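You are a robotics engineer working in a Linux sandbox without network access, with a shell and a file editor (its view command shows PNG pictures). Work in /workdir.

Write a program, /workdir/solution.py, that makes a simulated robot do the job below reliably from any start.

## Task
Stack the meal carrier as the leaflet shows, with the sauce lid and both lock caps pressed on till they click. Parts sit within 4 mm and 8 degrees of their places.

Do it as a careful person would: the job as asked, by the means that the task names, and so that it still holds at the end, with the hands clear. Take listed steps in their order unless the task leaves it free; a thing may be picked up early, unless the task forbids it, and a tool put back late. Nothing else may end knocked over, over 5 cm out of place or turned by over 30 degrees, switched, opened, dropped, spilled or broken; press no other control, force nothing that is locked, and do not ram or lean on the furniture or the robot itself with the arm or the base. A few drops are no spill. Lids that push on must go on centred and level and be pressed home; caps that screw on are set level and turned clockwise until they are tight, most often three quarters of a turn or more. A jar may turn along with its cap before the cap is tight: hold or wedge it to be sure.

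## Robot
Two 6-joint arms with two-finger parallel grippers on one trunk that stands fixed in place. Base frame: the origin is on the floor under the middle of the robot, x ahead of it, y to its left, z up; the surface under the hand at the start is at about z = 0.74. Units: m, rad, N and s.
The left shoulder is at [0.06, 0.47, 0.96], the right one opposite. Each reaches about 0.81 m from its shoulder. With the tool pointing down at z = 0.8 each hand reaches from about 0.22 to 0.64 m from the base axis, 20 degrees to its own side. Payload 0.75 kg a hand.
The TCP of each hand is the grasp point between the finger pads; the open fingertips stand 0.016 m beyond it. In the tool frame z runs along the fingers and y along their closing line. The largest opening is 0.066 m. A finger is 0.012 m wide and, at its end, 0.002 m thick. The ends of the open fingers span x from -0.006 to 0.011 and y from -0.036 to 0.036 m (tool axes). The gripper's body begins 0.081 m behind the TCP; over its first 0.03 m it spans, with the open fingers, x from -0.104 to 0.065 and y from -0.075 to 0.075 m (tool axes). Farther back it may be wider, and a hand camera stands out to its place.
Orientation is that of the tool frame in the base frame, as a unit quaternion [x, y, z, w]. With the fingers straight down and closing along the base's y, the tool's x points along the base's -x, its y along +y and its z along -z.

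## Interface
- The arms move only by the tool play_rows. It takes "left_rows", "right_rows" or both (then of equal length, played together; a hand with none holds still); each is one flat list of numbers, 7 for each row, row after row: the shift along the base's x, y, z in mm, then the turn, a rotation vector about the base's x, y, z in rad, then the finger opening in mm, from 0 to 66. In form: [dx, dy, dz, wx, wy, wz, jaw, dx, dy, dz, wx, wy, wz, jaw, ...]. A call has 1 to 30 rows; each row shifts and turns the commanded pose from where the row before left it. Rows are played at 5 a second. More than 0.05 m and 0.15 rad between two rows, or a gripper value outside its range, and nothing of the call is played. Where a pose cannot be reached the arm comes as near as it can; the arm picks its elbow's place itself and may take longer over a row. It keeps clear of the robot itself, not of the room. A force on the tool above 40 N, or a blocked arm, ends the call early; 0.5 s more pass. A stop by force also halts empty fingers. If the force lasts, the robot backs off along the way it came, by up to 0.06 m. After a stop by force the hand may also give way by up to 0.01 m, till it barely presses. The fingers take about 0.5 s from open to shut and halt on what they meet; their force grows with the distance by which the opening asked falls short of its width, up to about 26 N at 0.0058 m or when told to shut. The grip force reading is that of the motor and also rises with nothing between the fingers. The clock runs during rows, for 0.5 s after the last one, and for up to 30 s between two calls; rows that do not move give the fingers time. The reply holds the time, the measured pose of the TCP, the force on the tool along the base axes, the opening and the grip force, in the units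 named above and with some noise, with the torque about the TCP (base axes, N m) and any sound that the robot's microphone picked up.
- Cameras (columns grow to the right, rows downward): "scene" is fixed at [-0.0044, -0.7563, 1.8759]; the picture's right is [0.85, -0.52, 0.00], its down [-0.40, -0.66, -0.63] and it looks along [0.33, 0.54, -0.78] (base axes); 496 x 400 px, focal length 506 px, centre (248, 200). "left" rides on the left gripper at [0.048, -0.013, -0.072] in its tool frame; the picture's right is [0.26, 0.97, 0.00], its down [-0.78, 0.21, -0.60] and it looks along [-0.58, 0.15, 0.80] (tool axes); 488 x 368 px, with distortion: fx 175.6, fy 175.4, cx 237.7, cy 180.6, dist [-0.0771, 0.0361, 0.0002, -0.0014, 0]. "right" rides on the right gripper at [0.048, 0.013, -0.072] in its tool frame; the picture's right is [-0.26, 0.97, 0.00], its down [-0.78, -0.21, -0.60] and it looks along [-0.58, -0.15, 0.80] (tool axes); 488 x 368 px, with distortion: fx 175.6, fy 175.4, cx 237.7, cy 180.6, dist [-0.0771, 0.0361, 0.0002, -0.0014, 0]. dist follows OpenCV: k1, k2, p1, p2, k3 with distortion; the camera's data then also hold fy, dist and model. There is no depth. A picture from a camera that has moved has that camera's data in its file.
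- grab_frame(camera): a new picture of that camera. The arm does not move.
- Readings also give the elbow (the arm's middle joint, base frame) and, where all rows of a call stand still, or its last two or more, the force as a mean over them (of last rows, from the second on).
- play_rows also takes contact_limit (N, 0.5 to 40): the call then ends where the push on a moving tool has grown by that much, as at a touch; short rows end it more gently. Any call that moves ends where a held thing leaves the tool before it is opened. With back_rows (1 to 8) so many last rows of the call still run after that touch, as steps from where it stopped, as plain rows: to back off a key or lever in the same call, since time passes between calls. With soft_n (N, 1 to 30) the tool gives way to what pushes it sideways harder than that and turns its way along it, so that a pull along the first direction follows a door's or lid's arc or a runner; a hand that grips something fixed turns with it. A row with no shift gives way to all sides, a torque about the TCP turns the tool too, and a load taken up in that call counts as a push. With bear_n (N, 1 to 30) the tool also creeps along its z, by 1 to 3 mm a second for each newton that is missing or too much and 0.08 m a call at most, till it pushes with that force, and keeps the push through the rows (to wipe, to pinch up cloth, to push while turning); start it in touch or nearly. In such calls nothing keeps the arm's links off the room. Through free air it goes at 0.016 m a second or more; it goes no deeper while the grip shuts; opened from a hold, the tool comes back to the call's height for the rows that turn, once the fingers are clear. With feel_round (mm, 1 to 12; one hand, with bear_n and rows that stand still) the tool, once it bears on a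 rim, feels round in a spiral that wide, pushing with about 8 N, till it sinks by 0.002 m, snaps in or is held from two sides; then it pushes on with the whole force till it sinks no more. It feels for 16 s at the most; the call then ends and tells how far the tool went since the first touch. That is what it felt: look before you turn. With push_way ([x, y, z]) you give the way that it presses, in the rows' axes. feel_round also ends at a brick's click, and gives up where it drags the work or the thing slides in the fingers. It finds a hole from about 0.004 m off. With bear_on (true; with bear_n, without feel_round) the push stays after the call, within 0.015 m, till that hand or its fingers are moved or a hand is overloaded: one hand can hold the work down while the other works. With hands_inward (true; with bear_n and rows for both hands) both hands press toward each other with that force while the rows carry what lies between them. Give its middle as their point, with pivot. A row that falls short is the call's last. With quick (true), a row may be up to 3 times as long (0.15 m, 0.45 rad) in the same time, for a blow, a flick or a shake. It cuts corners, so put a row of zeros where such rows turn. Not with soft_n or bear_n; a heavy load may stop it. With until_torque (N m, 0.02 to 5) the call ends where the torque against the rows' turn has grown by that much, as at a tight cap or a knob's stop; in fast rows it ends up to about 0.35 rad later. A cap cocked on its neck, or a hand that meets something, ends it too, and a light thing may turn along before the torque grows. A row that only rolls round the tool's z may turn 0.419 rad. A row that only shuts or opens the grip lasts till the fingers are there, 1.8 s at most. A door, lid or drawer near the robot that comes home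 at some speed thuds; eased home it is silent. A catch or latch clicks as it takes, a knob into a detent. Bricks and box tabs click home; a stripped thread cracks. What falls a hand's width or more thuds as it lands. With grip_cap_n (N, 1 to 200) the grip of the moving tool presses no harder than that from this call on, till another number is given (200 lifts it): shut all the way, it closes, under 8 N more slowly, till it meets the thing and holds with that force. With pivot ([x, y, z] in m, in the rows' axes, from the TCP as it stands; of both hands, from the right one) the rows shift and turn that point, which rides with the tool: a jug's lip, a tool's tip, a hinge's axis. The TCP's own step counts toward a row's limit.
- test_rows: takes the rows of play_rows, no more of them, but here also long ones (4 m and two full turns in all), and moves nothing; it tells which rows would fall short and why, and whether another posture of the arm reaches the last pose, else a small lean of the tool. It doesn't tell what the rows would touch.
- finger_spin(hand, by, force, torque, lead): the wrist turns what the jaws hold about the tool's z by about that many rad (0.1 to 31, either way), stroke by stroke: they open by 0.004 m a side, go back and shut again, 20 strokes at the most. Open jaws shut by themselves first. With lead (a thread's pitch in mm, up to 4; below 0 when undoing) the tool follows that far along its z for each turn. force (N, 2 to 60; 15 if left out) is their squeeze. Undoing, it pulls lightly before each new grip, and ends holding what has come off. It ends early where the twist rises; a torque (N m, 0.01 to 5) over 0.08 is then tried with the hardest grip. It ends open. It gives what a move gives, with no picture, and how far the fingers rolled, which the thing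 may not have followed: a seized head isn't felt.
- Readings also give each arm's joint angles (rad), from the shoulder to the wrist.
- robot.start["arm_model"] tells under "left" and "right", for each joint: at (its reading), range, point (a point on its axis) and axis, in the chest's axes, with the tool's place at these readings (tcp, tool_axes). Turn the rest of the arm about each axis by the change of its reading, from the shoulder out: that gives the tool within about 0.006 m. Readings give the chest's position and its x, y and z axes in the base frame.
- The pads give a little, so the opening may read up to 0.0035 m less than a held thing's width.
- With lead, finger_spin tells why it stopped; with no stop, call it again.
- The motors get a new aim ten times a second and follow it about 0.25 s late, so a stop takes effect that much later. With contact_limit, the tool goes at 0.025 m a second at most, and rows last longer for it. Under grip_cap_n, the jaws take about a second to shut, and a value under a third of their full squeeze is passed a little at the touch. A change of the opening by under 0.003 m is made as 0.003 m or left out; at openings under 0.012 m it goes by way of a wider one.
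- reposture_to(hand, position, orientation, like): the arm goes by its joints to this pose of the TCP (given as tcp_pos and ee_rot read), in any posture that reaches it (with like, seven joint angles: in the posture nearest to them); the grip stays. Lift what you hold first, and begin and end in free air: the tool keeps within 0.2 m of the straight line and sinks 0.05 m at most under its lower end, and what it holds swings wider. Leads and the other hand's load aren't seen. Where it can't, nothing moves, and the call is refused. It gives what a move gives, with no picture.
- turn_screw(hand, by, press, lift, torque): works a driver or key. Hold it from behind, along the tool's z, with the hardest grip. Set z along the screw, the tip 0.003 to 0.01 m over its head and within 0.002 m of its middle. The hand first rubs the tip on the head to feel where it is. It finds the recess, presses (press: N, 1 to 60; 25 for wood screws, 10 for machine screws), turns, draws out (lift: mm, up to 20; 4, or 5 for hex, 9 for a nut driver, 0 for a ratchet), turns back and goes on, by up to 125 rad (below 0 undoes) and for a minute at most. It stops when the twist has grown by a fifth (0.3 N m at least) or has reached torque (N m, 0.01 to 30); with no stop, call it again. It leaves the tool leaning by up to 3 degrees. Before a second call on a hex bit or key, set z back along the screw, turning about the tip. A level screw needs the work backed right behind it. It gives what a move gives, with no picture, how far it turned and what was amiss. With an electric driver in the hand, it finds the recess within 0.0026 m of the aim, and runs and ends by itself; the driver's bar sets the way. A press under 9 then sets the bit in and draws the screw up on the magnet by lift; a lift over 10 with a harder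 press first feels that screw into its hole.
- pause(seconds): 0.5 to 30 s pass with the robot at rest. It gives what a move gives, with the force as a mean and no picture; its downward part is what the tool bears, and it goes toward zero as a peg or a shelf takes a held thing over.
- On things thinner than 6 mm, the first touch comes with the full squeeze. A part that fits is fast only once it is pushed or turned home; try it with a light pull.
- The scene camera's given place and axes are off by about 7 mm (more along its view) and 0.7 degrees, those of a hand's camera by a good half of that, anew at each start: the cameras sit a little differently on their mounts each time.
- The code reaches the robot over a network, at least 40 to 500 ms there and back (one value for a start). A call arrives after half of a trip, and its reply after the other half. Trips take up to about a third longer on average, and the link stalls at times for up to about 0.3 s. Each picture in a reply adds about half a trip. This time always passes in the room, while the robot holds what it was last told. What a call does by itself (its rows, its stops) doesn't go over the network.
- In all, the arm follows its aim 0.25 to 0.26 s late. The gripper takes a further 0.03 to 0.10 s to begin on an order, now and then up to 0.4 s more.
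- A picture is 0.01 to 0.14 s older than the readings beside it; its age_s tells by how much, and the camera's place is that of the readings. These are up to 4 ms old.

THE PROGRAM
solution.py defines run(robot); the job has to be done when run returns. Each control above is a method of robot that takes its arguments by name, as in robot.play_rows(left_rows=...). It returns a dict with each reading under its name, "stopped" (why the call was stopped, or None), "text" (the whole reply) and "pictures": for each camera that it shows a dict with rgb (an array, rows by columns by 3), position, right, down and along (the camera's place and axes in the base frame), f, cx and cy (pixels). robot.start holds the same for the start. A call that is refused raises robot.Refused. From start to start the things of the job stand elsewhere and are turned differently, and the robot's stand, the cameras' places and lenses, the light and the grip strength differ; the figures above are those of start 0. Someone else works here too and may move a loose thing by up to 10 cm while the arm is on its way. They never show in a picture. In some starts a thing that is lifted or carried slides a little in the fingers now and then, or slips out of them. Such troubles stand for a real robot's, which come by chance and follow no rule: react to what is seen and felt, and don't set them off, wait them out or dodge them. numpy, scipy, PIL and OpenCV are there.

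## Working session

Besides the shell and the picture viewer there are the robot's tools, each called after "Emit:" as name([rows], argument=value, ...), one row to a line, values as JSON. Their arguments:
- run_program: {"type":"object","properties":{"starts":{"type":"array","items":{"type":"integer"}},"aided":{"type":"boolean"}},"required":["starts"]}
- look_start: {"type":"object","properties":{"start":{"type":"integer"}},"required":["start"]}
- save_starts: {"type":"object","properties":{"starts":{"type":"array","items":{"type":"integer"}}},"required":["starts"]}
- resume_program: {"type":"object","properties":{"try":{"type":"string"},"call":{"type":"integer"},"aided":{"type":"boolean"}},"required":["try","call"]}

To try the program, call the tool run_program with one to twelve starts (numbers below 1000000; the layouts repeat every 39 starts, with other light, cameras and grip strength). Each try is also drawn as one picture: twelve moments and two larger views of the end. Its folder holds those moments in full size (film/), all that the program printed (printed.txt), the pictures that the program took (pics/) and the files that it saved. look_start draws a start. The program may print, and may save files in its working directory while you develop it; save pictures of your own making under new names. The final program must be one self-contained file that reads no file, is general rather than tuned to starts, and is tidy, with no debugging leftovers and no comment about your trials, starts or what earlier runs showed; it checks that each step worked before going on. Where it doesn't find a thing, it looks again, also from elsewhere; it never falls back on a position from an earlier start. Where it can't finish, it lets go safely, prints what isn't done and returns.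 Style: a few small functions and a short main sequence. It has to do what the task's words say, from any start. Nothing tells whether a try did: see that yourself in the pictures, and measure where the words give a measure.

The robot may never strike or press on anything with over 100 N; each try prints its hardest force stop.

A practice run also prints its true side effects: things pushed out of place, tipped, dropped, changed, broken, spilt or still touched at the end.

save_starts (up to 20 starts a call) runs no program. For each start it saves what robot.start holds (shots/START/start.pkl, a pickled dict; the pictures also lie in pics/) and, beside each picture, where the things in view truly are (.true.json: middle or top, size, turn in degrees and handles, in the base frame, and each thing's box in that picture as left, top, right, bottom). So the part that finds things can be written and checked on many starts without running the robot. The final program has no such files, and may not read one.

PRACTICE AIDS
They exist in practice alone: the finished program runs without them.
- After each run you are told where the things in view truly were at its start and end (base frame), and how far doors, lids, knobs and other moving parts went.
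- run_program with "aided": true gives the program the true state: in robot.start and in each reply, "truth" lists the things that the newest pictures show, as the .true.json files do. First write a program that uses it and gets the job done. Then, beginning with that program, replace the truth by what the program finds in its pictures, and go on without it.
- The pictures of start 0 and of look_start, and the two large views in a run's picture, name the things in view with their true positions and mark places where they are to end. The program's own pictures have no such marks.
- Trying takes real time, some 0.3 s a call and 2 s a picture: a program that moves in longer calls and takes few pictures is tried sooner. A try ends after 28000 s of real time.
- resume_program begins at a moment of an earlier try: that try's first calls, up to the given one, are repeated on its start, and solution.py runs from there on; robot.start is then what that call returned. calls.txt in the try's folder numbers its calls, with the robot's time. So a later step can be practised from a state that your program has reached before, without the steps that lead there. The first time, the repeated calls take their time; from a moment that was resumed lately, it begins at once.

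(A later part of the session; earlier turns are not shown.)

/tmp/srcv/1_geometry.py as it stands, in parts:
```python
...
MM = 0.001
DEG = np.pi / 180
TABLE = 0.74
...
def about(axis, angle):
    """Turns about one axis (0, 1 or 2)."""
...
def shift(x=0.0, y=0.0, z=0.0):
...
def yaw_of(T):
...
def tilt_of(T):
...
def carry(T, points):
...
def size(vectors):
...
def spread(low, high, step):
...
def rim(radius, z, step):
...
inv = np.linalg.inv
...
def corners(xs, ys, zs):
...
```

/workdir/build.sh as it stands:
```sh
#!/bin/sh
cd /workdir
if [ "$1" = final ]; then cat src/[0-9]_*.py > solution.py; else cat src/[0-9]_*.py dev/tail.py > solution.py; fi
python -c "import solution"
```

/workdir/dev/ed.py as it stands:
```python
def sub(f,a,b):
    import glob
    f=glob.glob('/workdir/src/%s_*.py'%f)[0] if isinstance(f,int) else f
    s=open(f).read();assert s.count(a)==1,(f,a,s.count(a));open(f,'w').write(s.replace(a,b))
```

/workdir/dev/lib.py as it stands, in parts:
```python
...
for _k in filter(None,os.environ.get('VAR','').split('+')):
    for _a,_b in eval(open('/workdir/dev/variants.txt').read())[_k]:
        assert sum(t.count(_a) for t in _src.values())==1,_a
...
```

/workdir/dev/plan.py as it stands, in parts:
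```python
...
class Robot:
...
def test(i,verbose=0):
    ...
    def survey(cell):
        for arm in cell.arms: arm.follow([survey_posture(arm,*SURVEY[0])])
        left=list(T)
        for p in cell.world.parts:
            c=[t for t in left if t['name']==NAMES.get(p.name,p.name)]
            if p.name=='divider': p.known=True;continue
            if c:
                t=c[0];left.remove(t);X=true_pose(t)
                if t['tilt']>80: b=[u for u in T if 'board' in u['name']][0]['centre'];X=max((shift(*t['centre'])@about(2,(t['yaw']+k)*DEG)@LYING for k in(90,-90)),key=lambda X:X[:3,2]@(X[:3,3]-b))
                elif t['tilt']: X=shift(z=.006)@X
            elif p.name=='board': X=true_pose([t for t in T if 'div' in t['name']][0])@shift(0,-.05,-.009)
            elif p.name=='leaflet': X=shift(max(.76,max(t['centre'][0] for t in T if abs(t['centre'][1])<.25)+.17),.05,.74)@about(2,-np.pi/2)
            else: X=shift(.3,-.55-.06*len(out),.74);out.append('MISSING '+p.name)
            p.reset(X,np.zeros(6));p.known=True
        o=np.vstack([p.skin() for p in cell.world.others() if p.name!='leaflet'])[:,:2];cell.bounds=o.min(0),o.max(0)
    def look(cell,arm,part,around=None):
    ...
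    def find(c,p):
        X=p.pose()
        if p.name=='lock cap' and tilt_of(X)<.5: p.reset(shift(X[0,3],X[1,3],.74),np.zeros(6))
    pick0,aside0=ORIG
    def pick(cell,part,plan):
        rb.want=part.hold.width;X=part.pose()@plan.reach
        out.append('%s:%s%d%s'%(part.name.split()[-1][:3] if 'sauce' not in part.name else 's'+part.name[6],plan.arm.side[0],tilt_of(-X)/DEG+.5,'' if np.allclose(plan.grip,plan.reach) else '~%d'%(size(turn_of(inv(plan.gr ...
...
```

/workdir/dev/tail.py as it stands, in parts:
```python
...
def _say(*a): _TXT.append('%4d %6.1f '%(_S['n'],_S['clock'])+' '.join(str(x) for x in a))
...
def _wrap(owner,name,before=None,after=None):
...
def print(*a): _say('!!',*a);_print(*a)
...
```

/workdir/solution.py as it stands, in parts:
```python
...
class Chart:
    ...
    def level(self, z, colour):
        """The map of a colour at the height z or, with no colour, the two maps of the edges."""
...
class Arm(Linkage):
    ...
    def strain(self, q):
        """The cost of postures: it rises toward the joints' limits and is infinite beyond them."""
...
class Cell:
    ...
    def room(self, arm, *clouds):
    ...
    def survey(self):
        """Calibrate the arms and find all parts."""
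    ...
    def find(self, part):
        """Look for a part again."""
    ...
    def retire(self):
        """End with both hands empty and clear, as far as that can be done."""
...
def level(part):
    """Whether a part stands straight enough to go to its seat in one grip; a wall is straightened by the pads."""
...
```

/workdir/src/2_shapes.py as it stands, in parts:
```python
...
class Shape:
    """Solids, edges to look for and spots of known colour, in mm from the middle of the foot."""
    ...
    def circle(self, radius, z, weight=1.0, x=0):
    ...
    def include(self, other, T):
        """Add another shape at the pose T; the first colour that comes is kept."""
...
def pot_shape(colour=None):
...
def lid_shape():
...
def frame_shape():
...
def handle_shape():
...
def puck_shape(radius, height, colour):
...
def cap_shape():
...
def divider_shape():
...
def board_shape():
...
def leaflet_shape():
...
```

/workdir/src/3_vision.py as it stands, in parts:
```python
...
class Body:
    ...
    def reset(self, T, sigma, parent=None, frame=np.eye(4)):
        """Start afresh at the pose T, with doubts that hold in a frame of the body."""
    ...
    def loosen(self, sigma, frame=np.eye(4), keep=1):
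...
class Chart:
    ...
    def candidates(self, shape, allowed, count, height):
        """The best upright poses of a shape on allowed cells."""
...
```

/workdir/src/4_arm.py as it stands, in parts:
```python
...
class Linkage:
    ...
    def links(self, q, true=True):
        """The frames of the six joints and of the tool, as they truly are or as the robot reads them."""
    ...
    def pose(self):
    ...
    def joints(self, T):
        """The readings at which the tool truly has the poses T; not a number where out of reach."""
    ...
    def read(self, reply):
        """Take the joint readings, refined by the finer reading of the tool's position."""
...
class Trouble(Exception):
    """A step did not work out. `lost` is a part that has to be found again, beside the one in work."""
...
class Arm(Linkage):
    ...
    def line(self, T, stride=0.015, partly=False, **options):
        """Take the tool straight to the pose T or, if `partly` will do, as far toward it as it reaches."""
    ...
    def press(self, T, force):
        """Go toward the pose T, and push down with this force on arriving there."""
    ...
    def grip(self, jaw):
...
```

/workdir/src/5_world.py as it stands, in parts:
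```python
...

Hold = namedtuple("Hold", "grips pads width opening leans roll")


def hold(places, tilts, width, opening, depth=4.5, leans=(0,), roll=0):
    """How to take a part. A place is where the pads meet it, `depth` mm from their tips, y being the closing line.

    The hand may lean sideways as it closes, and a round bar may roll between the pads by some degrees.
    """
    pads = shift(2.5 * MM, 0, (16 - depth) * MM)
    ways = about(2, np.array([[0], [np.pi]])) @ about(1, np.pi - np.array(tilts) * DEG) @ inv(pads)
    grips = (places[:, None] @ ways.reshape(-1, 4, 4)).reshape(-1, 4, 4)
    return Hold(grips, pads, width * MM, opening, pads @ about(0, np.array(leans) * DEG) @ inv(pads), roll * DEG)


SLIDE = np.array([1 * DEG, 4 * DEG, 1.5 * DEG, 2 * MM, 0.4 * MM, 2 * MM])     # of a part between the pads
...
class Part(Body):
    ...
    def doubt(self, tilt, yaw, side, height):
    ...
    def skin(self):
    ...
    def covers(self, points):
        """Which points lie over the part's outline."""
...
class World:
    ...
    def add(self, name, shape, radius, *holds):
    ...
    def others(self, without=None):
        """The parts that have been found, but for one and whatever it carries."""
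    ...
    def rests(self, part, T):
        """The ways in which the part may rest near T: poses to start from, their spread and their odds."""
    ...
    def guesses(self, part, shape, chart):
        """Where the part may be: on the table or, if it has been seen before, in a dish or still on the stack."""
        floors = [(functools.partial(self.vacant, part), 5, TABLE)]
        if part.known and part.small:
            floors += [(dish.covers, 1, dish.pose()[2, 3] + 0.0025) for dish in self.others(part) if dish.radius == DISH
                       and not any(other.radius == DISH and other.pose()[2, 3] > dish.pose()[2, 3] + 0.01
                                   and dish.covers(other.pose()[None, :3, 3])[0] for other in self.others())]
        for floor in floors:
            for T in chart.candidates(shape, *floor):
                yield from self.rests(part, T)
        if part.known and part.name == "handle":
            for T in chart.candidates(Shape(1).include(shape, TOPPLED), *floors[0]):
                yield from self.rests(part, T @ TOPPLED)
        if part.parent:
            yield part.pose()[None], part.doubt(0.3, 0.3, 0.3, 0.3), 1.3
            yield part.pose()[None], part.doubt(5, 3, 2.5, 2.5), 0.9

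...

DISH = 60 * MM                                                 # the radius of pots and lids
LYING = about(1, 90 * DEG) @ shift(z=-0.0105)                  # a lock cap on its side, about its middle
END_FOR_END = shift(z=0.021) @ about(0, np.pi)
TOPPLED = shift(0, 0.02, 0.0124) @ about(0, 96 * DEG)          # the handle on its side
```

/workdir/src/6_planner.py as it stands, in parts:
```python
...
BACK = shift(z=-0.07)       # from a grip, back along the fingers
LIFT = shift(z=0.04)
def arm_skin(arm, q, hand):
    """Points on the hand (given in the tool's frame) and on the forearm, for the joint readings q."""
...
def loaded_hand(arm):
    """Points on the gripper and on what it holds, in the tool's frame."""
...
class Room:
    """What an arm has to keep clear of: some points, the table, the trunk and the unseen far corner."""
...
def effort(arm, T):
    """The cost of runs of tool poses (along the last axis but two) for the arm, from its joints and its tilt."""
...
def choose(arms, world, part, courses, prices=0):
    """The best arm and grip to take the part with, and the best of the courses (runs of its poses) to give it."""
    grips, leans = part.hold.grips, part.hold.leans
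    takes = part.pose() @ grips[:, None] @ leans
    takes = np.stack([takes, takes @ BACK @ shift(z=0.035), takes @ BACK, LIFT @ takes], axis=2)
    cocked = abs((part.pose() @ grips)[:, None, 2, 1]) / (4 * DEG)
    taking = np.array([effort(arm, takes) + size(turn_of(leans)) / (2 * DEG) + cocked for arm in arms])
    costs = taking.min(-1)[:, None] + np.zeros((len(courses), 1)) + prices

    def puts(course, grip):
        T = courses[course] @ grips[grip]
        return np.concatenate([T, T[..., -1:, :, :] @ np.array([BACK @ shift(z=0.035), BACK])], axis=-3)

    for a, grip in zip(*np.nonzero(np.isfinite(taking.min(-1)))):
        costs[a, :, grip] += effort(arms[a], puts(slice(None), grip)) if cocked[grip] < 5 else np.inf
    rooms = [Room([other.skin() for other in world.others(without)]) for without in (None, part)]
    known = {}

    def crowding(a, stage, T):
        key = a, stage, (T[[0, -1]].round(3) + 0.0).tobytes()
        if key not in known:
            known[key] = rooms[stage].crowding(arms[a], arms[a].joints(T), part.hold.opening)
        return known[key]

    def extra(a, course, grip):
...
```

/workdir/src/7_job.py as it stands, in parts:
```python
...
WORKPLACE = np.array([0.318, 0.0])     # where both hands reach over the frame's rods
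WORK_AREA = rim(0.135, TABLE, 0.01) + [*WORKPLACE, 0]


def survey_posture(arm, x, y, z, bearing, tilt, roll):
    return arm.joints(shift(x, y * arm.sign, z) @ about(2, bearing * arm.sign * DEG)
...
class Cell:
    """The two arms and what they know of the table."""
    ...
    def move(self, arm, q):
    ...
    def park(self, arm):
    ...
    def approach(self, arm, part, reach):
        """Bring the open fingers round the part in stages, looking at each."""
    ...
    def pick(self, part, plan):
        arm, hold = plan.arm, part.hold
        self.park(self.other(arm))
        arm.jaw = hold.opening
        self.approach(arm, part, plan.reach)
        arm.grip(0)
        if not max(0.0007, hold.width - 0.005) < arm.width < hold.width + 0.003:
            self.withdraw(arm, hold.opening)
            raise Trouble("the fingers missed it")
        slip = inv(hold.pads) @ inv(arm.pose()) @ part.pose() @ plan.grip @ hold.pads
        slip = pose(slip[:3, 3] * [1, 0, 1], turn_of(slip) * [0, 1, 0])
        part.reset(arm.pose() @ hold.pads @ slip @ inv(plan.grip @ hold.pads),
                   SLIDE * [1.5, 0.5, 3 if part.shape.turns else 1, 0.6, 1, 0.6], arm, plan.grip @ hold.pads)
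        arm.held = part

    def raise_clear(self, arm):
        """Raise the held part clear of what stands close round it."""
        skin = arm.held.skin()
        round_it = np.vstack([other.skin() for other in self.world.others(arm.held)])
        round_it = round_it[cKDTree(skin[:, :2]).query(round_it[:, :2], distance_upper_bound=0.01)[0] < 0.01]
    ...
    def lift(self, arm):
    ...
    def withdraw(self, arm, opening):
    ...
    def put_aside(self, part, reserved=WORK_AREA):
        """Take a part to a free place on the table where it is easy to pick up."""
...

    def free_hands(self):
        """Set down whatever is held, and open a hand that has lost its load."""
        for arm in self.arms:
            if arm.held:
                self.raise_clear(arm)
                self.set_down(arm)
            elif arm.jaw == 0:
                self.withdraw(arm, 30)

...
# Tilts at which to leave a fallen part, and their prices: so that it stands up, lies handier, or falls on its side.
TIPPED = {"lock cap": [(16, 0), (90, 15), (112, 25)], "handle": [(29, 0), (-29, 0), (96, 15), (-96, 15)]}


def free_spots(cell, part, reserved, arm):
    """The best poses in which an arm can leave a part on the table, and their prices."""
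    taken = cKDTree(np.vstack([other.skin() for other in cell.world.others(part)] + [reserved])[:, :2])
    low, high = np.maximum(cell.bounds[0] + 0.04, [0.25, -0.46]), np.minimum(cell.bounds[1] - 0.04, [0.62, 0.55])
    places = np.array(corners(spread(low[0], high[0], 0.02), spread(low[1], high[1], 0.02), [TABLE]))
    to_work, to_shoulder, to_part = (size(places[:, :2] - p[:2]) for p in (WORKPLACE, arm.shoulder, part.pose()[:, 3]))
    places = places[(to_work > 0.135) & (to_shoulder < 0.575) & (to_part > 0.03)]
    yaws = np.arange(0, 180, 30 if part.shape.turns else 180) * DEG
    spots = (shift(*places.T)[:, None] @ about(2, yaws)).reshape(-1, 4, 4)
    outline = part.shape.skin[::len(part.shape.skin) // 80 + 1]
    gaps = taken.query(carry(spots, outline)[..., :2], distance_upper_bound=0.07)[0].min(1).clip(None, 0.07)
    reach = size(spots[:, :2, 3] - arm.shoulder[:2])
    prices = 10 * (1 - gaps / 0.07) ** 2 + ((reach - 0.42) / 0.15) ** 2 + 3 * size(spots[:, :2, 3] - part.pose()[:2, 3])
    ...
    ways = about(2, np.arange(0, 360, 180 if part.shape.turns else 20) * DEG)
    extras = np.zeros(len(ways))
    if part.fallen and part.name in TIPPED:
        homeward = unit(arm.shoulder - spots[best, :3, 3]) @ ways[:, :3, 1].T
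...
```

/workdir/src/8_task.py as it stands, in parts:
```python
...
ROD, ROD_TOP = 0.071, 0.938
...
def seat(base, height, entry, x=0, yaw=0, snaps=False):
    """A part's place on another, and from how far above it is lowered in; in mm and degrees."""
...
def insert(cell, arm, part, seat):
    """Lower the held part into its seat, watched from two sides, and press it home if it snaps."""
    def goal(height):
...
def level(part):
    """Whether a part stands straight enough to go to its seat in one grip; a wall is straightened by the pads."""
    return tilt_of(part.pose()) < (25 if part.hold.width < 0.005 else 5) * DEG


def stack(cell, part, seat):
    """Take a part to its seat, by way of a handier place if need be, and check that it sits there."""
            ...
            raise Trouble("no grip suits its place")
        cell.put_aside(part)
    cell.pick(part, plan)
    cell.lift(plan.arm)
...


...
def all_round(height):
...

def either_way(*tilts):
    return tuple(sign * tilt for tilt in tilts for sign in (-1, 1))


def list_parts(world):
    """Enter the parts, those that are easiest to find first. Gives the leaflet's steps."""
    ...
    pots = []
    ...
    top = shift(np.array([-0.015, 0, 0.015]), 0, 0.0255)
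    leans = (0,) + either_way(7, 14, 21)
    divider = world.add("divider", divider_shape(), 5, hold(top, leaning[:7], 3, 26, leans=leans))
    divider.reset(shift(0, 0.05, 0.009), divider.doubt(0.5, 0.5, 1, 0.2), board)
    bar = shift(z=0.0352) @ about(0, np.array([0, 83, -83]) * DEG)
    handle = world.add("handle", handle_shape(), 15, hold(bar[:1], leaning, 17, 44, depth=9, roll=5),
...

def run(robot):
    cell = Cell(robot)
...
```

View /workdir/v/dbg.png

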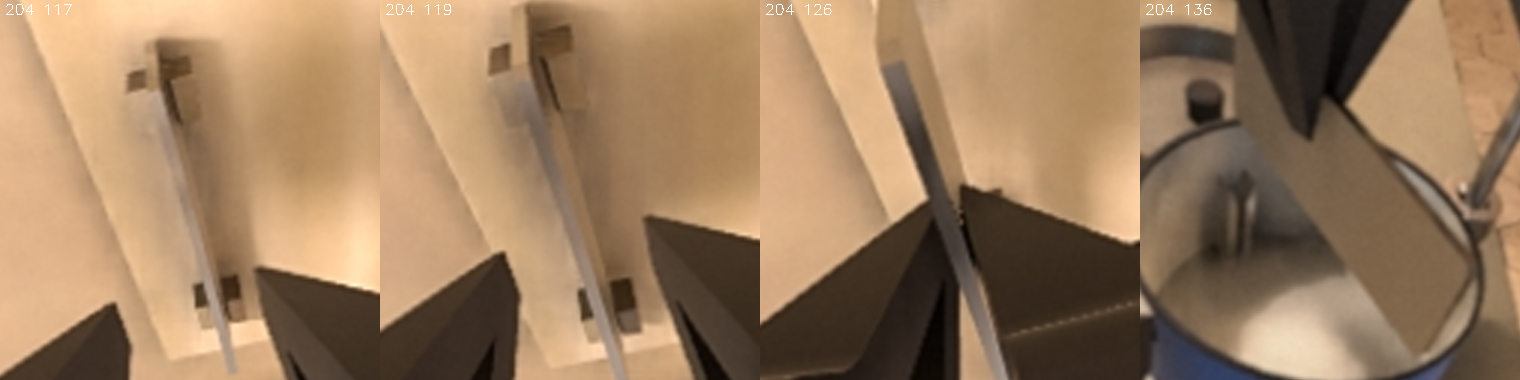

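```bash
cd /workdir && cp -r src old/src_v7 && python - <<'E'
import sys; sys.path.insert(0,'/workdir/dev')
from ed import sub
sub(5,'''Hold = namedtuple("Hold", "grips pads width opening leans roll")


def hold(places, tilts, width, opening, depth=4.5, leans=(0,), roll=0):
    """How to take a part. A place is where the pads meet it, `depth` mm from their tips, y being the closing line.

    The hand may lean sideways as it closes, and a round bar may roll between the pads by some degrees.
    """
''','''Hold = namedtuple("Hold", "grips pads width opening leans roll push")


def hold(places, tilts, width, opening, depth=4.5, leans=(0,), roll=0, push=0):
    """How to take a part. A place is where the pads meet it, `depth` mm from their tips, y being the closing line.

    The hand may lean sideways as it closes, and a round bar may roll between the pads by some degrees.
    To get at a thin plate, the tips push on what it lies on with some newtons.
    """
''')
sub(5,'''    return Hold(grips, pads, width * MM, opening, pads @ about(0, np.array(leans) * DEG) @ inv(pads), roll * DEG)
''','''    return Hold(grips, pads, width * MM, opening, pads @ about(0, np.array(leans) * DEG) @ inv(pads), roll * DEG, push)
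''')
sub(5,'''        if part.known and part.name == "handle":
            for T in chart.candidates(Shape(1).include(shape, TOPPLED), *floors[0]):
                yield from self.rests(part, T @ TOPPLED)
''','''        if part.known and part.name in TOPPLED:
            for T in chart.candidates(Shape(1).include(shape, TOPPLED[part.name]), *floors[0]):
                yield from self.rests(part, T @ TOPPLED[part.name])
''')
sub(5,'''DISH = 60 * MM                                                 # the radius of pots and lids
LYING = about(1, 90 * DEG) @ shift(z=-0.0105)                  # a lock cap on its side, about its middle
END_FOR_END = shift(z=0.021) @ about(0, np.pi)
TOPPLED = shift(0, 0.02, 0.0124) @ about(0, 96 * DEG)          # the handle on its side
''','''DISH = 60 * MM                                    # the radius of pots and lids
LYING = about(0, 90 * DEG) @ shift(z=-0.0105)     # a lock cap on its side, about its middle
END_FOR_END = shift(z=0.021) @ about(0, np.pi)
TOPPLED = {"handle": shift(0, 0.02, 0.0124) @ about(0, 96 * DEG),
           "divider": shift(0, 0.017, 0.0016) @ about(0, 90 * DEG)}
''')
sub(6,'''    """The best arm and grip to take the part with, and the best of the courses (runs of its poses) to give it."""
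    grips, leans = part.hold.grips, part.hold.leans
''','''    """The best free arm and grip to take the part with, and the best of the courses (runs of its poses) to give it."""
    in_the_way = [arm_skin(arm, arm.q, loaded_hand(arm)) for arm in arms if arm.held]
    arms, grips, leans = [arm for arm in arms if not arm.held], part.hold.grips, part.hold.leans
''')
sub(6,'''    rooms = [Room([other.skin() for other in world.others(without)]) for without in (None, part)]
''','''    rooms = [Room([other.skin() for other in world.others()] + in_the_way),
             Room([other.skin() for other in world.others(part)])]
''')
sub(7,'''        arm, hold = plan.arm, part.hold
        self.park(self.other(arm))
        arm.jaw = hold.opening
        self.approach(arm, part, plan.reach)
        arm.grip(0)
''','''        """Take hold of a part where it lies, or take it over from the other hand."""
        arm, other, hold = plan.arm, self.other(plan.arm), part.hold
        if not other.held:
            self.park(other)
        arm.jaw = hold.opening
        self.approach(arm, part, plan.reach)
        if hold.push:
            arm.press(part.pose() @ plan.reach, hold.push)
        arm.grip(0)
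''')
sub(7,'''        arm.held = part

''','''        arm.held = part
        if other.held:
            other.held = None
            self.withdraw(other, 66)

''')
sub(7,'''    def free_hands(self):''','''    def offer(self, part):
        """Take up a plate that lies flat by its edges and hold it upright for the other hand, if that can be done."""
        takes = OFFERS[:, None] @ part.holds[0].grips
        for arm in sorted(self.arms, key=lambda arm: size(arm.shoulder - part.pose()[:3, 3])):
            prices = effort(self.other(arm), np.stack([takes, takes @ BACK, LIFT @ takes], axis=2)).min(1)
            plan = choose([arm], self.world, part, OFFERS[:, None], prices[:, None])
            if plan:
                self.pick(part, plan)
                self.lift(arm)
                self.move(arm, arm.joints(OFFERS[plan.course] @ inv(part.local)))
                part.loosen(SLIDE, inv(part.local) @ part.hold.pads)
                self.look(arm, part)
                return True
        return False

    def free_hands(self):''')
sub(7,'''WORK_AREA = rim(0.135, TABLE, 0.01) + [*WORKPLACE, 0]
''','''WORK_AREA = rim(0.135, TABLE, 0.01) + [*WORKPLACE, 0]
OFFERS = np.array([shift(*place) @ about(2, yaw * DEG) for yaw in range(0, 360, 20)     # from hand to hand
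                   for place in corners((0.28, 0.36, 0.44), spread(-0.24, 0.24, 0.09), (0.97, 1.03))])
''')
sub(7,'''TIPPED = {"lock cap": [(16, 0), (90, 15), (112, 25)], "handle": [(29, 0), (-29, 0), (96, 15), (-96, 15)]}
''','''TIPPED = {"lock cap": [(16, 0), (90, 15), (112, 25)], "handle": [(29, 0), (-29, 0), (96, 15), (-96, 15)],
          "divider": [(0, 0), (90, 15), (-90, 15)]}
''')
sub(7,'''    if part.fallen and part.name in TIPPED:''','''    if part.name in TIPPED and (part.fallen or part.name == "divider"):''')
sub(8,'''        cell.put_aside(part)
    cell.pick(part, plan)''','''        if not (part.hold.push and cell.offer(part)):
            cell.put_aside(part)
    cell.pick(part, plan)''')
sub(8,'''    leans = (0,) + either_way(7, 14, 21)
    divider = world.add("divider", divider_shape(), 5, hold(top, leaning[:7], 3, 26, leans=leans))
''','''    edges = np.array([shift(x, 0, 0.017) @ about(0, tilt * DEG) for x in (-0.022, 0.022) for tilt in (-90, 90)])
    divider = world.add("divider", divider_shape(), 5, hold(top, leaning[:7], 3, 26, leans=(0,) + either_way(7, 14, 21)),
                        hold(edges, leaning[:9], 34, 50, depth=1.6, push=3))
''')
sub(8,'''np.array([0, 83, -83]) * DEG''','''np.array((0,) + either_way(83, 96, 108)) * DEG''')
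sub('dev/plan.py','''about(2,(t['yaw']+k)*DEG)@LYING for k in(90,-90)''','''about(2,(t['yaw']+k)*DEG)@LYING for k in(180,0)''')
E
awk 'length>120 {print FILENAME": "FNR": "length}' src/*.py; ./build.sh; python dev/plan.py "[1,17,35,6]"
```

```text
src/8_task.py: 260: 121
1 ( han:l0 ) ( sl:r0 ) fra:l60 pot:l25 div:r15 lid:r25 pot:l0 st:r0 sl:r0 lid:r25 pot:l0 lid:r15 han:l15 ( cap:r20 ) ( cap:r35 ) cap:r15 cap:r15 sim 677 pics 183 cpu 43
17 ( han:l0 ) fra:r60 pot:l25 div:r15 lid:r25 pot:l0 ( st:r33 ) st:r0 ( sl:r25 ) sl:r0 lid:r25 pot:l0 lid:r15 han:l15 cap:r15 ( cap:r35 ) cap:r15 sim 692 pics 183 cpu 55
35 ( han:l0 ) fra:r45 pot:l12 div:r15 lid:r0 pot:l12 st:r0 ( sl:r15 ) sl:r0 lid:r25 pot:l0 lid:r15 han:l15 cap:r15 ( cap:r35 ) cap:r15 sim 663 pics 177 cpu 58
6 ( han:l0 ) fra:r45 pot:l12 div:r17~7 lid:r0 pot:l0 st:r0 sl:r0 lid:r43 pot:l0 lid:r15 han:l15 cap:r15 cap:r15 sim 604 pics 165 cpu 33
```

```bash
cd /workdir && python - <<'E'
import sys; sys.path.insert(0,'/workdir/dev')
from ed import sub
sub(8,'''    divider = world.add("divider", divider_shape(), 5, hold(top, leaning[:7], 3, 26, leans=(0,) + either_way(7, 14, 21)),
''','''    leans = (0,) + either_way(7, 14, 21)
    divider = world.add("divider", divider_shape(), 5, hold(top, leaning[:7], 3, 26, leans=leans),
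''')
E
cat > dev/mc.py <<'E'
"""drop scenarios for the planner: mc.py "[layouts]" "names" samples"""
import plan,lib
from plan import *
names=sys.argv[2].split(',');N=int(sys.argv[3]);S={}
move0,stack0=Cell.move,lib.stack
def drop(cell,arm,q,rng):
    part=arm.held;X0=part.pose();X1=arm.links(q)[-1]@part.local;d=X1[:2,3]-X0[:2,3]
    others=[o for o in cell.world.others(part) if o.name!='board'];tree=cKDTree(np.vstack([o.skin() for o in others])[:,:2])
    board=[o for o in cell.world.parts if o.name=='board'][0]
    for _ in range(60):
        u=min(1,rng.uniform(0,.22)/size(d));p=X0[:2,3]+u*d+rng.normal(0,.012,2)
        yaw=yaw_of(X0)+u*((yaw_of(X1)-yaw_of(X0)+np.pi)%(2*np.pi)-np.pi)+rng.normal(0,.2)
        T=shift(*p,TABLE)@about(2,yaw)
        if part.name in TOPPLED: T=T@about(2,np.pi*rng.integers(2))@TOPPLED[part.name]
        elif part.name=='lock cap' and rng.random()<.7: T=shift(z=.0097)@T@about(2,rng.uniform(0,6.28))@LYING
        sk=carry(T,part.shape.skin);on=board.covers(sk).mean()
        if 0<on<1: continue
        if on: T=shift(z=.009)@T
        if on and cKDTree(board.skin()[board.skin()[:,2]>.751,:2]).query(sk[:,:2])[0].min()<.003: continue
        if tree.query(sk[:,:2])[0].min()>.003: return T
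def move(cell,arm,q):
    part=arm.held
    if part and part.name in names and not S.get('child') and q is not None:
        for k in range(N):
            sys.stdout.flush()
            if os.fork()==0:
                S['child']=1;seed=hash((k,round(part.pose()[0,3]*1e4)))%2**31;T=drop(cell,arm,q,np.random.default_rng(seed))
                if T is None: os._exit(0)
                S['T']=T;S['log']=[];S['t']=time.time();lib.print=lambda *a:S['log'].append(' '.join(map(str,a)))
                p0=Cell.pick
                Cell.pick=lambda c,p,pl:(S['log'].append('%s:%s%d'%(p.name[:3],pl.arm.side[0],tilt_of(-p.pose()@pl.reach)/DEG)),p0(c,p,pl))
                arm.held=None;part.reset(T,np.zeros(6));S['name']=part.name
                raise Trouble('slip')
            os.wait()
    move0(cell,arm,q)
Cell.move=move
att0=lib.attempt
def attempt(cell,action,part,*a):
    top=action is lib.stack
    try: att0(cell,action,part,*a);ok='ok  '
    except Trouble:
        if not(top and S.get('child')): raise
        ok='FAIL'
    if top and S.get('child'):
        T=S['T'];print(ok,S['i'],S['name'],(T[:3,3]*1000).round(),'x %.0f z %.0f t%.0f'%(np.arctan2(T[1,0],T[0,0])/DEG,np.arctan2(T[1,2],T[0,2])/DEG,tilt_of(T)/DEG),' '.join(dict.fromkeys(S['log'][1:])) if ok=='FAIL' else ' '.join(S['log'][1:]),'%.0fs'%(time.time()-S['t']),flush=True);os._exit(0)
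    if top and part.name==LAST and (part.name!='lock cap' or S.setdefault('caps',[]).append(1) or len(S['caps'])==2): raise KeyboardInterrupt
lib.attempt=attempt
order=['blue pot','divider','yellow pot','sauce tub','sauce lid','red pot','lid','handle','lock cap'];LAST=max(names,key=order.index)
if LAST=='lid': LAST='handle'
for i in eval(sys.argv[1]):
    S.clear();S['i']=i
    try: test(i,1)
    except KeyboardInterrupt: pass
E
sed -i "s/if p.name=='lock cap' and tilt_of(X)<.5: p.reset(shift(X\[0,3\],X\[1,3\],.74),np.zeros(6))/if p.name in('lock cap','handle') and .2<tilt_of(X)<.6: p.reset(shift(X[0,3],X[1,3],.74)@about(2,yaw_of(X)),np.zeros(6))/" dev/plan.py; grep -n "def find" -A3 dev/plan.py
(timeout 500 python dev/mc.py "range(0,39,2)" divider 3 > /tmp/mc_a.txt 2>&1 &); timeout 500 python dev/mc.py "range(1,39,2)" divider 3 > /tmp/mc_b.txt 2>&1; sleep 5; cat /tmp/mc_a.txt /tmp/mc_b.txt | cut -c1-4 | sort | uniq -c; head -12 /tmp/mc_a.txt; grep -hv "^ok" /tmp/mc_a.txt /tmp/mc_b.txt | head -30
```

```text
43:    def find(c,p):
44-        X=p.pose()
45-        if p.name in('lock cap','handle') and .2<tilt_of(X)<.6: p.reset(shift(X[0,3],X[1,3],.74)@about(2,yaw_of(X)),np.zeros(6))
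46-    pick0,aside0=ORIG
     13 FAIL
     60 ok  
ok   0 divider [ 498. -233.  742.] x 161 z 71 t90 div:r0 div:l15 5s
ok   0 divider [ 525. -198.  742.] x -24 z -114 t90 div:r0 div:l15 3s
ok   0 divider [ 445. -161.  742.] x 32 z -58 t90 div:r0 div:l15 4s
ok   4 divider [ 517. -392.  751.] x -93 z 177 t90 div:r0 div:l15 6s
ok   6 divider [ 608. -333.  751.] x 89 z -1 t90 div:r0 div:l14 5s
ok   6 divider [ 535. -222.  742.] x -102 z 168 t90 div:r0 div:l15 7s
ok   6 divider [ 539. -206.  742.] x -113 z 157 t90 div:r0 div:l15 7s
ok   10 divider [428. -95. 742.] x -70 z -160 t90 div:r0 div:l15 8s
ok   10 divider [ 467. -103.  742.] x -84 z -174 t90 div:r0 div:l15 7s
ok   10 divider [464. -90. 742.] x -88 z -178 t90 div:r0 div:l15 8s
FAIL 12 divider [ 422. -149.  742.] x 108 z 18 t90 divider: it cannot be reached 7s
ok   12 divider [ 527. -297.  751.] x 96 z 6 t90 div:r0 div:l14 3s
FAIL 12 divider [ 422. -149.  742.] x 108 z 18 t90 divider: it cannot be reached 7s
FAIL 14 divider [ 419. -137.  742.] x -86 z -176 t90 divider: it cannot be reached 7s
FAIL 16 divider [ 435. -189.  742.] x 88 z -2 t90 divider: it cannot be reached 6s
FAIL 16 divider [ 479. -188.  742.] x -105 z 165 t90 divider: it cannot be reached 5s
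FAIL 22 divider [ 411. -163.  742.] x 102 z 12 t90 divider: it cannot be reached 6s
FAIL 30 divider [ 435. -191.  742.] x 95 z 5 t90 divider: it cannot be reached 6s
FAIL 38 divider [ 560. -329.  742.] x -136 z 134 t90 divider: it cannot be reached 5s
FAIL 38 divider [ 561. -320.  742.] x -127 z 143 t90 divider: it cannot be reached 5s
FAIL 5 divider [ 437. -230.  742.] x -100 z 170 t90 divider: it cannot be reached 7s
FAIL 11 divider [ 434. -125.  742.] x 115 z 25 t90 divider: it cannot be reached 7s
FAIL 19 divider [ 453. -270.  742.] x 63 z -27 t90 divider: it cannot be reached 5s
FAIL 29 divider [ 439. -212.  742.] x -117 z 153 t90 divider: it cannot be reached 6s
FAIL 37 divider [ 456. -199.  742.] x 97 z 7 t90 divider: it cannot be reached 6s
```

```bash
cd /workdir && python - <<'E'
import sys; sys.path.insert(0,'/workdir/dev')
from ed import sub
sub(7,'''    def put_aside(self, part, reserved=WORK_AREA):
        """Take a part to a free place on the table where it is easy to pick up."""
        spots, prices = map(np.concatenate, zip(*(free_spots(self, part, reserved, arm) for arm in self.arms)))
        plan = choose(self.arms, self.world, part, np.stack([LIFT @ spots, spots], axis=1), prices[:, None])
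        if not plan:
''','''    def plan_aside(self, part, reserved=WORK_AREA):
        spots, prices = map(np.concatenate, zip(*(free_spots(self, part, reserved, arm) for arm in self.arms)))
        return choose(self.arms, self.world, part, np.stack([LIFT @ spots, spots], axis=1), prices[:, None])

    def put_aside(self, part, reserved=WORK_AREA):
        """Take a part to a free place on the table where it is easy to pick up."""
        plan = self.plan_aside(part, reserved)
        if not plan:
''')
sub(8,'''        if not (part.hold.push and cell.offer(part)):
            cell.put_aside(part)
''','''        make_handier(cell, part)
''')
sub(8,'''def stack(cell, part, seat):''','''def make_handier(cell, part):
    """Offer an awkward part to the other hand, or move it, or else move the loose part that is next to it."""
    if part.hold.push and cell.offer(part):
        return
    tree = cKDTree(part.skin())
    loose = [other for other in cell.world.others(part) if other.hold and not other.parent and other.name != "frame"]
    gaps = [tree.query(other.skin()[::5])[0].min() for other in loose]
    if min(gaps, default=1) > 0.07 or cell.plan_aside(part):
        cell.put_aside(part)
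    else:
        attempt(cell, Cell.put_aside, loose[np.argmin(gaps)], np.vstack([WORK_AREA, part.skin()]))


def stack(cell, part, seat):''')
sub(8,'''    edges = np.array([shift(x, 0, 0.017) @ about(0, tilt * DEG) for x in (-0.022, 0.022) for tilt in (-90, 90)])
''','''    edges = np.array([shift(x * MM, 0, 0.017) @ about(0, t * DEG) for x in either_way(22, 40) for t in (-90, 90)])
''')
sub(8,'''hold(edges, leaning[:9], 34, 50, depth=1.6, push=3)''','''hold(edges, leaning[:9], 34, 46, depth=1.6, push=3)''')
E
sed -i "s/seed=hash((k,round(part.pose()\[0,3\]\*1e4)))%2\*\*31/seed=hash((k,S['i'],S['n']))%2**31/; s/        for k in range(N):/        S['n']=S.get('n',0)+1\n        for k in range(N):/" dev/mc.py
sed -i "s/    if part and part.name in names and not S.get('child') and q is not None:/    if part and part.name in names and not S.get('child') and q is not None and part.pose()[2,3]<.86:/" dev/mc.py
cat > dev/mc.sh <<'E'
#!/bin/sh
cd /workdir
timeout ${4:-560} python dev/mc.py "list($1)[::2]" "$2" $3 > /tmp/mc_a.txt 2>&1 &
timeout ${4:-560} python dev/mc.py "list($1)[1::2]" "$2" $3 > /tmp/mc_b.txt 2>&1; wait
cat /tmp/mc_a.txt /tmp/mc_b.txt | awk '{print $1,$3,($4~/^\[/?"":$4)}' | sort | uniq -c; grep -hv "^ok" /tmp/mc_a.txt /tmp/mc_b.txt | head -30 | cut -c1-200
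E
chmod +x dev/mc.sh; dev/mc.sh "range(39)" divider 3
```

```text
      1 FAIL divider 
     81 ok divider 
FAIL 25 divider [ 417. -158.  742.] x -97 z 173 t90 div:r25 divider: there is no free way divider: there is no place to set it down 11s
```

```bash
cd /workdir && cat > /tmp/dbg25.py <<'E'
import sys;sys.argv=['x','[]','divider','3'];sys.path.insert(0,'/workdir/dev')
from mc import *
import mc
r0=Room.route
def route(s,arm,goal,margin):
    r=r0(s,arm,goal,margin)
    if r is None and S.get('child'):
        hand=loaded_hand(arm);e=np.array([arm.q,goal]);print('noroute',margin,arm.side,arm.q.round(2),goal.round(2),s.gaps(arm_skin(arm,e,hand)).min(1),arm.links(goal)[-1].round(2).tolist(),'tilts',(tilt_of(arm.links(np.linspace(*e,9))[-1]@arm.held.local)/DEG).round())
    return r
Room.route=route
S.clear();S['i']=25
try: test(25,1)
except KeyboardInterrupt: pass
E
python /tmp/dbg25.py 2>&1 | cut -c1-420 | head -12
```

```text
ok   25 divider [ 477. -278.  751.] x 93 z 3 t90 div:r0 div:l14 8s
ok   25 divider [ 417. -158.  742.] x -97 z 173 t90 div:r25 div:l15 6s
```

```bash
cd /workdir && cat > /tmp/dbg25.py <<'E'
import sys;sys.argv=['x','[]','divider','3'];sys.path.insert(0,'/workdir/dev')
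from mc import *
import mc
r0=Room.route
def route(s,arm,goal,margin):
    r=r0(s,arm,goal,margin)
    if S.get('child') and arm.held and S.get('f',0)<2:
        S['f']=S.get('f',0)+1
        hand=loaded_hand(arm);e=np.array([arm.q,goal])
        if S['f']==1: print('route',r and len(r),arm.side,arm.q.round(2),goal.round(2),s.gaps(arm_skin(arm,e,hand)).min(1),arm.links(goal)[-1][:3,2:].T.round(2).tolist(),'tilts',(tilt_of(arm.links(np.linspace(*e,9))[-1]@arm.held.local)/DEG).round())
        return None
    return r
Room.route=route
for i in (25,0,6,10):
  S.clear();S['i']=i
  try: test(i,1)
  except KeyboardInterrupt: pass
E
python /tmp/dbg25.py 2>&1 | cut -c1-420 | head -22
```

```text
route 1 right [0.37 0.6  1.57 0.   0.97 1.88] [ 0.91  0.73  1.18  1.97  0.73 -0.51] [0.0226 0.035 ] [[0.0, 1.0, -0.0], [0.38, 0.15, 1.05]] tilts [90. 87. 80. 69. 55. 41. 26. 13.  0.]
ok   25 divider [ 477. -278.  751.] x 93 z 3 t90 div:r0 divider: there is no free way div:r14 div:l14 19s
route 3 right [ 0.52  0.44  2.01  0.71  0.54 -1.52] [ 0.91  0.48  1.88  2.06  1.13 -0.9 ] [0.0246 0.029 ] [[-0.27, 0.96, -0.0], [0.25, 0.04, 0.99]] tilts [90. 81. 70. 59. 48. 36. 24. 12.  0.]
FAIL 25 divider [ 417. -158.  742.] x -97 z 173 t90 div:r25 divider: there is no free way divider: there is no place to set it down 9s
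route 2 right [ 0.57  0.71  1.39 -0.    1.04  0.94] [ 1.02  0.6   1.41  1.89  0.98 -0.54] [0.0268 0.035 ] [[-0.34, 0.94, -0.0], [0.25, 0.13, 1.05]] tilts [90. 81. 71. 59. 47. 35. 23. 11.  0.]
ok   0 divider [ 510. -232.  742.] x 158 z 68 t90 div:r0 divider: there is no free way div:r0 div:l14 23s
route 2 right [ 0.62  0.78  1.25 -0.    1.1   0.58] [ 0.85  0.66  1.52  1.87  1.17 -0.67] [0.0254 0.0218] [[-0.34, 0.94, 0.0], [0.31, 0.08, 0.99]] tilts [90. 80. 69. 57. 45. 33. 22. 10.  0.]
ok   0 divider [ 460. -184.  742.] x -177 z 93 t90 div:r0 divider: there is no free way div:r0 div:l14 25s
route 3 right [ 0.66  0.67  1.47 -0.    1.   -2.11] [ 0.85  0.66  1.52  1.87  1.17 -0.67] [0.0288 0.022 ] [[-0.34, 0.94, 0.0], [0.31, 0.08, 0.99]] tilts [90. 92. 88. 80. 68. 53. 36. 19.  0.]
ok   0 divider [ 471. -164.  742.] x -21 z -111 t90 div:r0 divider: there is no free way div:r0 div:l14 29s
route 2 right [ 0.47  0.76  1.29  0.    1.09 -0.98] [ 1.02  0.6   1.41  1.89  0.98 -0.54] [0.035 0.035] [[-0.34, 0.94, 0.0], [0.25, 0.13, 1.05]] tilts [90. 83. 74. 64. 53. 40. 27. 14.  0.]
ok   6 divider [ 542. -202.  742.] x -97 z 173 t90 div:r0 divider: there is no free way div:r0 div:l14 26s
route 2 right [0.47 0.74 1.35 0.   1.06 2.11] [ 0.91  0.73  1.17  1.97  0.73 -0.51] [0.0328 0.035 ] [[0.0, 1.0, -0.0], [0.38, 0.15, 1.05]] tilts [90. 90. 83. 72. 58. 43. 28. 13.  0.]
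ok   6 divider [ 498. -217.  742.] x 86 z -4 t90 div:r0 divider: there is no free way div:r0 div:l14 22s
route 2 right [0.46 0.75 1.32 0.   1.07 2.29] [ 0.91  0.73  1.17  1.97  0.73 -0.51] [0.0325 0.035 ] [[0.0, 1.0, 0.0], [0.38, 0.15, 1.05]] tilts [90. 92. 87. 76. 61. 45. 29. 14.  0.]
ok   6 divider [ 508. -216.  742.] x 75 z -15 t90 div:r0 divider: there is no free way div:r0 div:l14 18s
route 2 right [0.43 0.76 1.27 0.   1.11 1.85] [ 0.85  0.66  1.52  1.87  1.17 -0.67] [0.029  0.0225] [[-0.34, 0.94, -0.0], [0.31, 0.08, 0.99]] tilts [90. 92. 87. 78. 64. 49. 32. 16.  0.]
ok   10 divider [ 511. -233.  751.] x 98 z 8 t90 div:r0 divider: there is no free way div:r0 div:l15 12s
route 3 right [ 0.75  0.71  1.4   0.    1.03 -1.06] [ 0.83  0.7   1.45  1.65  1.46 -0.59] [0.0278 0.0224] [[-0.64, 0.77, -0.0], [0.26, 0.05, 0.99]] tilts [90. 81. 71. 60. 49. 37. 25. 12.  0.]
ok   10 divider [433. -91. 742.] x -77 z -167 t90 div:r0 divider: there is no free way div:r0 div:l15 14s
route 3 right [0.77 0.78 1.26 0.   1.1  2.07] [ 0.85  0.66  1.52  1.87  1.17 -0.67] [0.032  0.0226] [[-0.34, 0.94, -0.0], [0.31, 0.08, 0.99]] tilts [90. 94. 91. 82. 69. 52. 35. 17.  0.]
ok   10 divider [412. -90. 742.] x 105 z 15 t90 div:r0 divider: there is no free way div:r0 div:l15 11s
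```

```bash
cd /workdir && dev/mc.sh "range(0,39,2)" handle 3
```

```text
     64 ok handle 
```

```bash
cd /workdir && sed -i "s/        u=min(1,rng.uniform(0,.22)\/size(d));/        u=1-rng.uniform(.06,.16)\/size(d) if os.environ.get('NEAR') else min(1,rng.uniform(0,.22)\/size(d));/; s/if part and part.name in names and not S.get('child') and q is not None and part.pose()\[2,3\]<.86:/if part and part.name in names and not S.get('child') and q is not None and part.pose()[2,3]<.86 and (arm.links(q)[-1][2,3]>.93 or not os.environ.get('NEAR')):/" dev/mc.py && NEAR=1 dev/mc.sh "range(0,39,5)" "handle,lock cap,sauce tub,sauce lid,lid" 3; grep -h "^ok.*handle" /tmp/mc_?.txt | head -8
```

```text
      2 FAIL handle 
      2 FAIL lock cap
     12 ok handle 
     46 ok lid 
     22 ok lock cap
     18 ok sauce lid
     18 ok sauce tub
FAIL 10 handle [369. 133. 752.] x -31 z -121 t96 handle: it cannot be reached 3s
FAIL 10 handle [337.  65. 752.] x 166 z 76 t96 handle: it cannot be reached 4s
FAIL 15 lock cap [303. -90. 750.] x 141 z 51 t90 lock cap: it cannot be reached 5s
FAIL 15 lock cap [290. -90. 750.] x 77 z -13 t90 lock cap: it cannot be reached 5s
ok   0 handle [355. 164. 752.] x 46 z -44 t96 han:l13 han:l14 5s
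ok   0 handle [376. 146. 752.] x 51 z -39 t96 han:l13 han:l14 5s
ok   0 handle [374. 129. 752.] x 40 z -50 t96 han:l19 han:l14 5s
ok   10 handle [365. 111. 752.] x 162 z 72 t96 han:l13 han:l14 6s
ok   20 handle [ 372. -145.  752.] x 128 z 38 t96 han:r13 han:r14 10s
ok   20 handle [ 420. -126.  752.] x -73 z -163 t96 han:r13 han:r14 11s
ok   5 handle [376. 111. 752.] x -159 z 111 t96 han:l19 han:l14 7s
ok   5 handle [349. 139. 752.] x -150 z 120 t96 han:l19 han:l14 7s
```

```bash
cd /workdir && grep -n "hold.width\|\.width" src/*.py dev/plan.py dev/tail.py | grep -v "arm.width\|other.width" ; python - <<'E'
import sys; sys.path.insert(0,'/workdir/dev')
from ed import sub
sub(5,'"grips pads width opening leans roll push"','"grips pads widths opening leans roll push"')
sub(5,'def hold(places, tilts, width, opening,','def hold(places, tilts, widths, opening,')
sub(5,'''    The hand may lean sideways as it closes, and a round bar may roll between the pads by some degrees.
    To get at a thin plate, the tips push on what it lies on with some newtons.
''','''    A good grip reads between the two widths. The hand may lean sideways as it closes, and a round bar may roll
    between the pads by some degrees. To get at a thin plate, the tips push on what it lies on with some newtons.
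''')
sub(5,'Hold(grips, pads, width * MM, opening,','Hold(grips, pads, widths, opening,')
sub(7,'if not max(0.0007, hold.width - 0.005) < arm.width < hold.width + 0.003:','if not hold.widths[0] < arm.width / MM < hold.widths[1]:')
sub(8,'part.hold.width < 0.005','part.hold.widths[1] < 8')
s=open('src/8_task.py').read()
a=s.index('def list_parts');b=s.index('def run(')
s=s[:a]+'''LEANING = (0,) + either_way(15, 25, 33, 39, 43, 47)     # tilts of the hand


def add_pot(world, colour):
    """A pot is taken by its wall, away from its ears and from the slots for the divider."""
    bearings = np.array(either_way(20, 32) if colour == "blue" else either_way(5, 18, 32))
    walls = about(2, np.r_[bearings, 180 + bearings] * DEG) @ shift(0, 0.0563, 0.0395)
    return world.add(colour + " pot", pot_shape(colour), 60, hold(walls, (0,) + either_way(12, 25), (0.7, 6), 26))


def add_divider(world):
    """The divider starts in its rack on the board. It is taken by its faces or, if it lies flat, by its edges."""
    board = world.add("board", board_shape(), 0)
    top = shift(np.array([-0.015, 0, 0.015]), 0, 0.0255)
    edges = np.array([shift(x * MM, 0, 0.017) @ about(0, t * DEG) for x in either_way(22, 40) for t in (-90, 90)])
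    standing = hold(top, LEANING[:7], (0.7, 6), 26, leans=(0,) + either_way(7, 14, 21))
    flat = hold(edges, LEANING[:9], (29, 37), 46, depth=1.6, push=3)
    divider = world.add("divider", divider_shape(), 5, standing, flat)
    divider.reset(shift(0, 0.05, 0.009), divider.doubt(0.5, 0.5, 1, 0.2), board)
    return divider


def add_handle(world):
    """The handle is taken by its bar; on its side, also by its plate."""
    standing = hold(shift(z=[0.0352]), LEANING, (12, 20), 44, depth=9, roll=5)
    places = shift(np.array([0, -0.052, 0.052]), 0, np.array([0.0352, 0.0035, 0.0035]))
    sides = np.concatenate([places @ about(0, tilt * DEG) for tilt in either_way(83, 96, 108)])
    return world.add("handle", handle_shape(), 15, standing, hold(sides, LEANING, (3, 20), 26))


def list_parts(world):
    """Enter the parts, those that are easiest to find first. Gives the leaflet's steps."""
    world.add("leaflet", leaflet_shape(), 0)
    blue, yellow, red = (add_pot(world, colour) for colour in ("blue", "yellow", "red"))
    lids = [world.add("lid", lid_shape(), 60, hold(all_round(11), LEANING, (13, 21), 44)) for _ in range(3)]
    rods = np.concatenate([shift(x) @ all_round(125) for x in (ROD, -ROD)])
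    frame = world.add("frame", frame_shape(), 62, hold(rods, (45, 60), (0.7, 7), 44, depth=34))
    divider, handle = add_divider(world), add_handle(world)
    tub_shape = puck_shape(20, 28, "yellow").circle(18, 28)
    tub = world.add("sauce tub", tub_shape, 22, hold(all_round(19), LEANING, (34, 42), 62))
    sauce_lid = world.add("sauce lid", puck_shape(23.4, 9.4, "green"), 25, hold(all_round(7.5), LEANING, (41, 49), 66))
    any_way = hold(all_round(13.5), LEANING + either_way(55, 65, 78, 90, 110, 145), (14, 22), 38)
    caps = [world.add("lock cap", cap_shape(), 15, any_way) for _ in range(2)]
    return [
        (blue, seat(frame, 5, 163)), (divider, seat(blue, 3, 57, yaw=90)), (lids[0], seat(blue, 41, 20)),
        (yellow, seat(frame, 62, 106)), (tub, seat(yellow, 3, 13)), (sauce_lid, seat(tub, 22.4, 10, snaps=True)),
        (lids[1], seat(yellow, 41, 20)), (red, seat(frame, 119, 49)), (lids[2], seat(red, 41, 20)),
        (handle, seat(frame, 176, 29)),
        (caps[0], seat(frame, 185, 18, x=71, snaps=True)), (caps[1], seat(frame, 185, 18, x=-71, snaps=True))]


'''+s[b:]
s=s.replace('''    return tuple(sign * tilt for tilt in tilts for sign in (-1, 1))


LEANING''','''    return tuple(sign * tilt for tilt in tilts for sign in (-1, 1))


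LEANING''').replace('def either_way(*tilts):\n    return tuple(sign * tilt for tilt in tilts for sign in (-1, 1))','def either_way(*values):\n    return tuple(sign * value for value in values for sign in (-1, 1))')
open('src/8_task.py','w').write(s)
sub('dev/plan.py','rb.want=part.hold.width;','rb.want=(part.hold.widths[1]-3)*MM;')
E
awk 'length>120 {print FILENAME": "FNR": "length}' src/*.py; ./build.sh; NEAR=1 dev/mc.sh "range(0,39,5)" "handle" 8; grep -h "^ok.*handle" /tmp/mc_?.txt | grep "han:.*han:.*han:" | head
```

```text
src/4_arm.py:75:        self.width, self.bearing = reply[self.side + "_grip_width"], reply[self.side + "_contact_force"][2]
src/8_task.py:190:    return tilt_of(part.pose()) < (25 if part.hold.width < 0.005 else 5) * DEG
dev/plan.py:48:        rb.want=part.hold.width;X=part.pose()@plan.reach
     45 ok handle 
ok   10 handle [321. 149. 752.] x -19 z -109 t96 han:l0 han:l13 han:l14 20s
ok   10 handle [303. 147. 752.] x -13 z -103 t96 han:l0 han:l13 han:l14 23s
ok   10 handle [325. 144. 752.] x -14 z -104 t96 han:l0 han:l13 han:l14 21s
ok   10 handle [324. 150. 752.] x -1 z -91 t96 han:l0 han:l13 han:l14 28s
ok   15 handle [ 353. -124.  752.] x 153 z 63 t96 han:r0 han:r13 han:r14 32s
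ok   25 handle [452.  34. 752.] x -72 z -162 t96 han:l15 han:l13 han:l15 32s
ok   25 handle [450.  38. 752.] x -77 z -167 t96 han:l0 han:l13 han:l15 27s
ok   25 handle [438.  17. 752.] x -77 z -167 t96 han:l25 handle: there is no free way han:l13 han:l15 46s
```

```bash
cd /workdir && cat > dev/drop_tail.py <<'E'


# ---- practice: let parts fall on purpose to rehearse the recoveries
_TODROP=[]
def _drop(r,cell,arm):
    part=arm.held
    if part not in _TODROP: return
    _TODROP.remove(part);X0=part.pose();rng=np.random.default_rng(int(X0[0,3]*1e6))
    tree=cKDTree(np.vstack([o.skin() for o in cell.world.others(part) if o.name!='board' or part.name!='divider' or rng.random()<.5])[:,:2])
    best=None
    for k in range(400):
        p=X0[:2,3]+rng.normal(0,.1,2);T=shift(*p,TABLE+rng.uniform(.04,.07))@about(2,rng.normal(0,.5))@about(rng.integers(2),rng.normal(0,.15))@shift(*-X0[:3,3])@X0
        q=arm.joints(T@inv(part.local))
        if .27<p[0]<.62 and p[1]>-.5 and size(p-arm.shoulder[:2])<.58 and np.isfinite(arm.strain(q)) and tree.query(carry(T,part.shape.skin)[:,:2])[0].min()>.045-k*.00005 and cell.room(arm).gaps(arm_skin(arm,q,loaded_hand(arm))).min()>.015: break
    else: return _say('no drop place')
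    cell.move(arm,q);arm.jaw=max(part.hold.opening,30)
    if part.name=='divider': arm.jaw=5
    T=part.pose();arm.held=None
    if part.name=='divider': arm.grip(12);arm.jaw=30
    with contextlib.suppress(Trouble): arm.line(shift(*rng.normal(0,.01,2),.05)@arm.pose(),.03)
    part.reset(shift(z=TABLE-T[2,3])@T,doubt(5,5,10,10))
    raise Trouble('dropped on purpose')
_wrap(Cell,'lift',after=_drop)
def _right(cell,part):
    if part in _TODROP: cell.put_aside(part)
    for _ in range(4):
        if not level(part): cell.find(part)
        if level(part): return _say('RIGHTED',part.name)
        make_handier(cell,part)
    raise Trouble('not righted')
def _run(robot):
    cell=Cell(robot);steps=list_parts(cell.world);P={p.name:p for p,_ in steps}
    cell.survey()
    try:
        attempt(cell,stack,*steps[0]);_TODROP.append(P['divider'])
        attempt(cell,stack,*steps[1]);_say('DIVIDER DONE')
    except Trouble as t: print('FAILED',t)
    for part in [steps[-1][0],steps[-2][0],P['sauce tub']]:
        try: _S['base']=None;_TODROP.append(part);cell.free_hands();attempt(cell,_right,part)
        except Trouble as t: print('FAILED',t)
    cell.retire()
E
cat src/[0-9]_*.py dev/tail.py dev/drop_tail.py > solution.py && python -c "import solution"
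```

```text
(no output)
```

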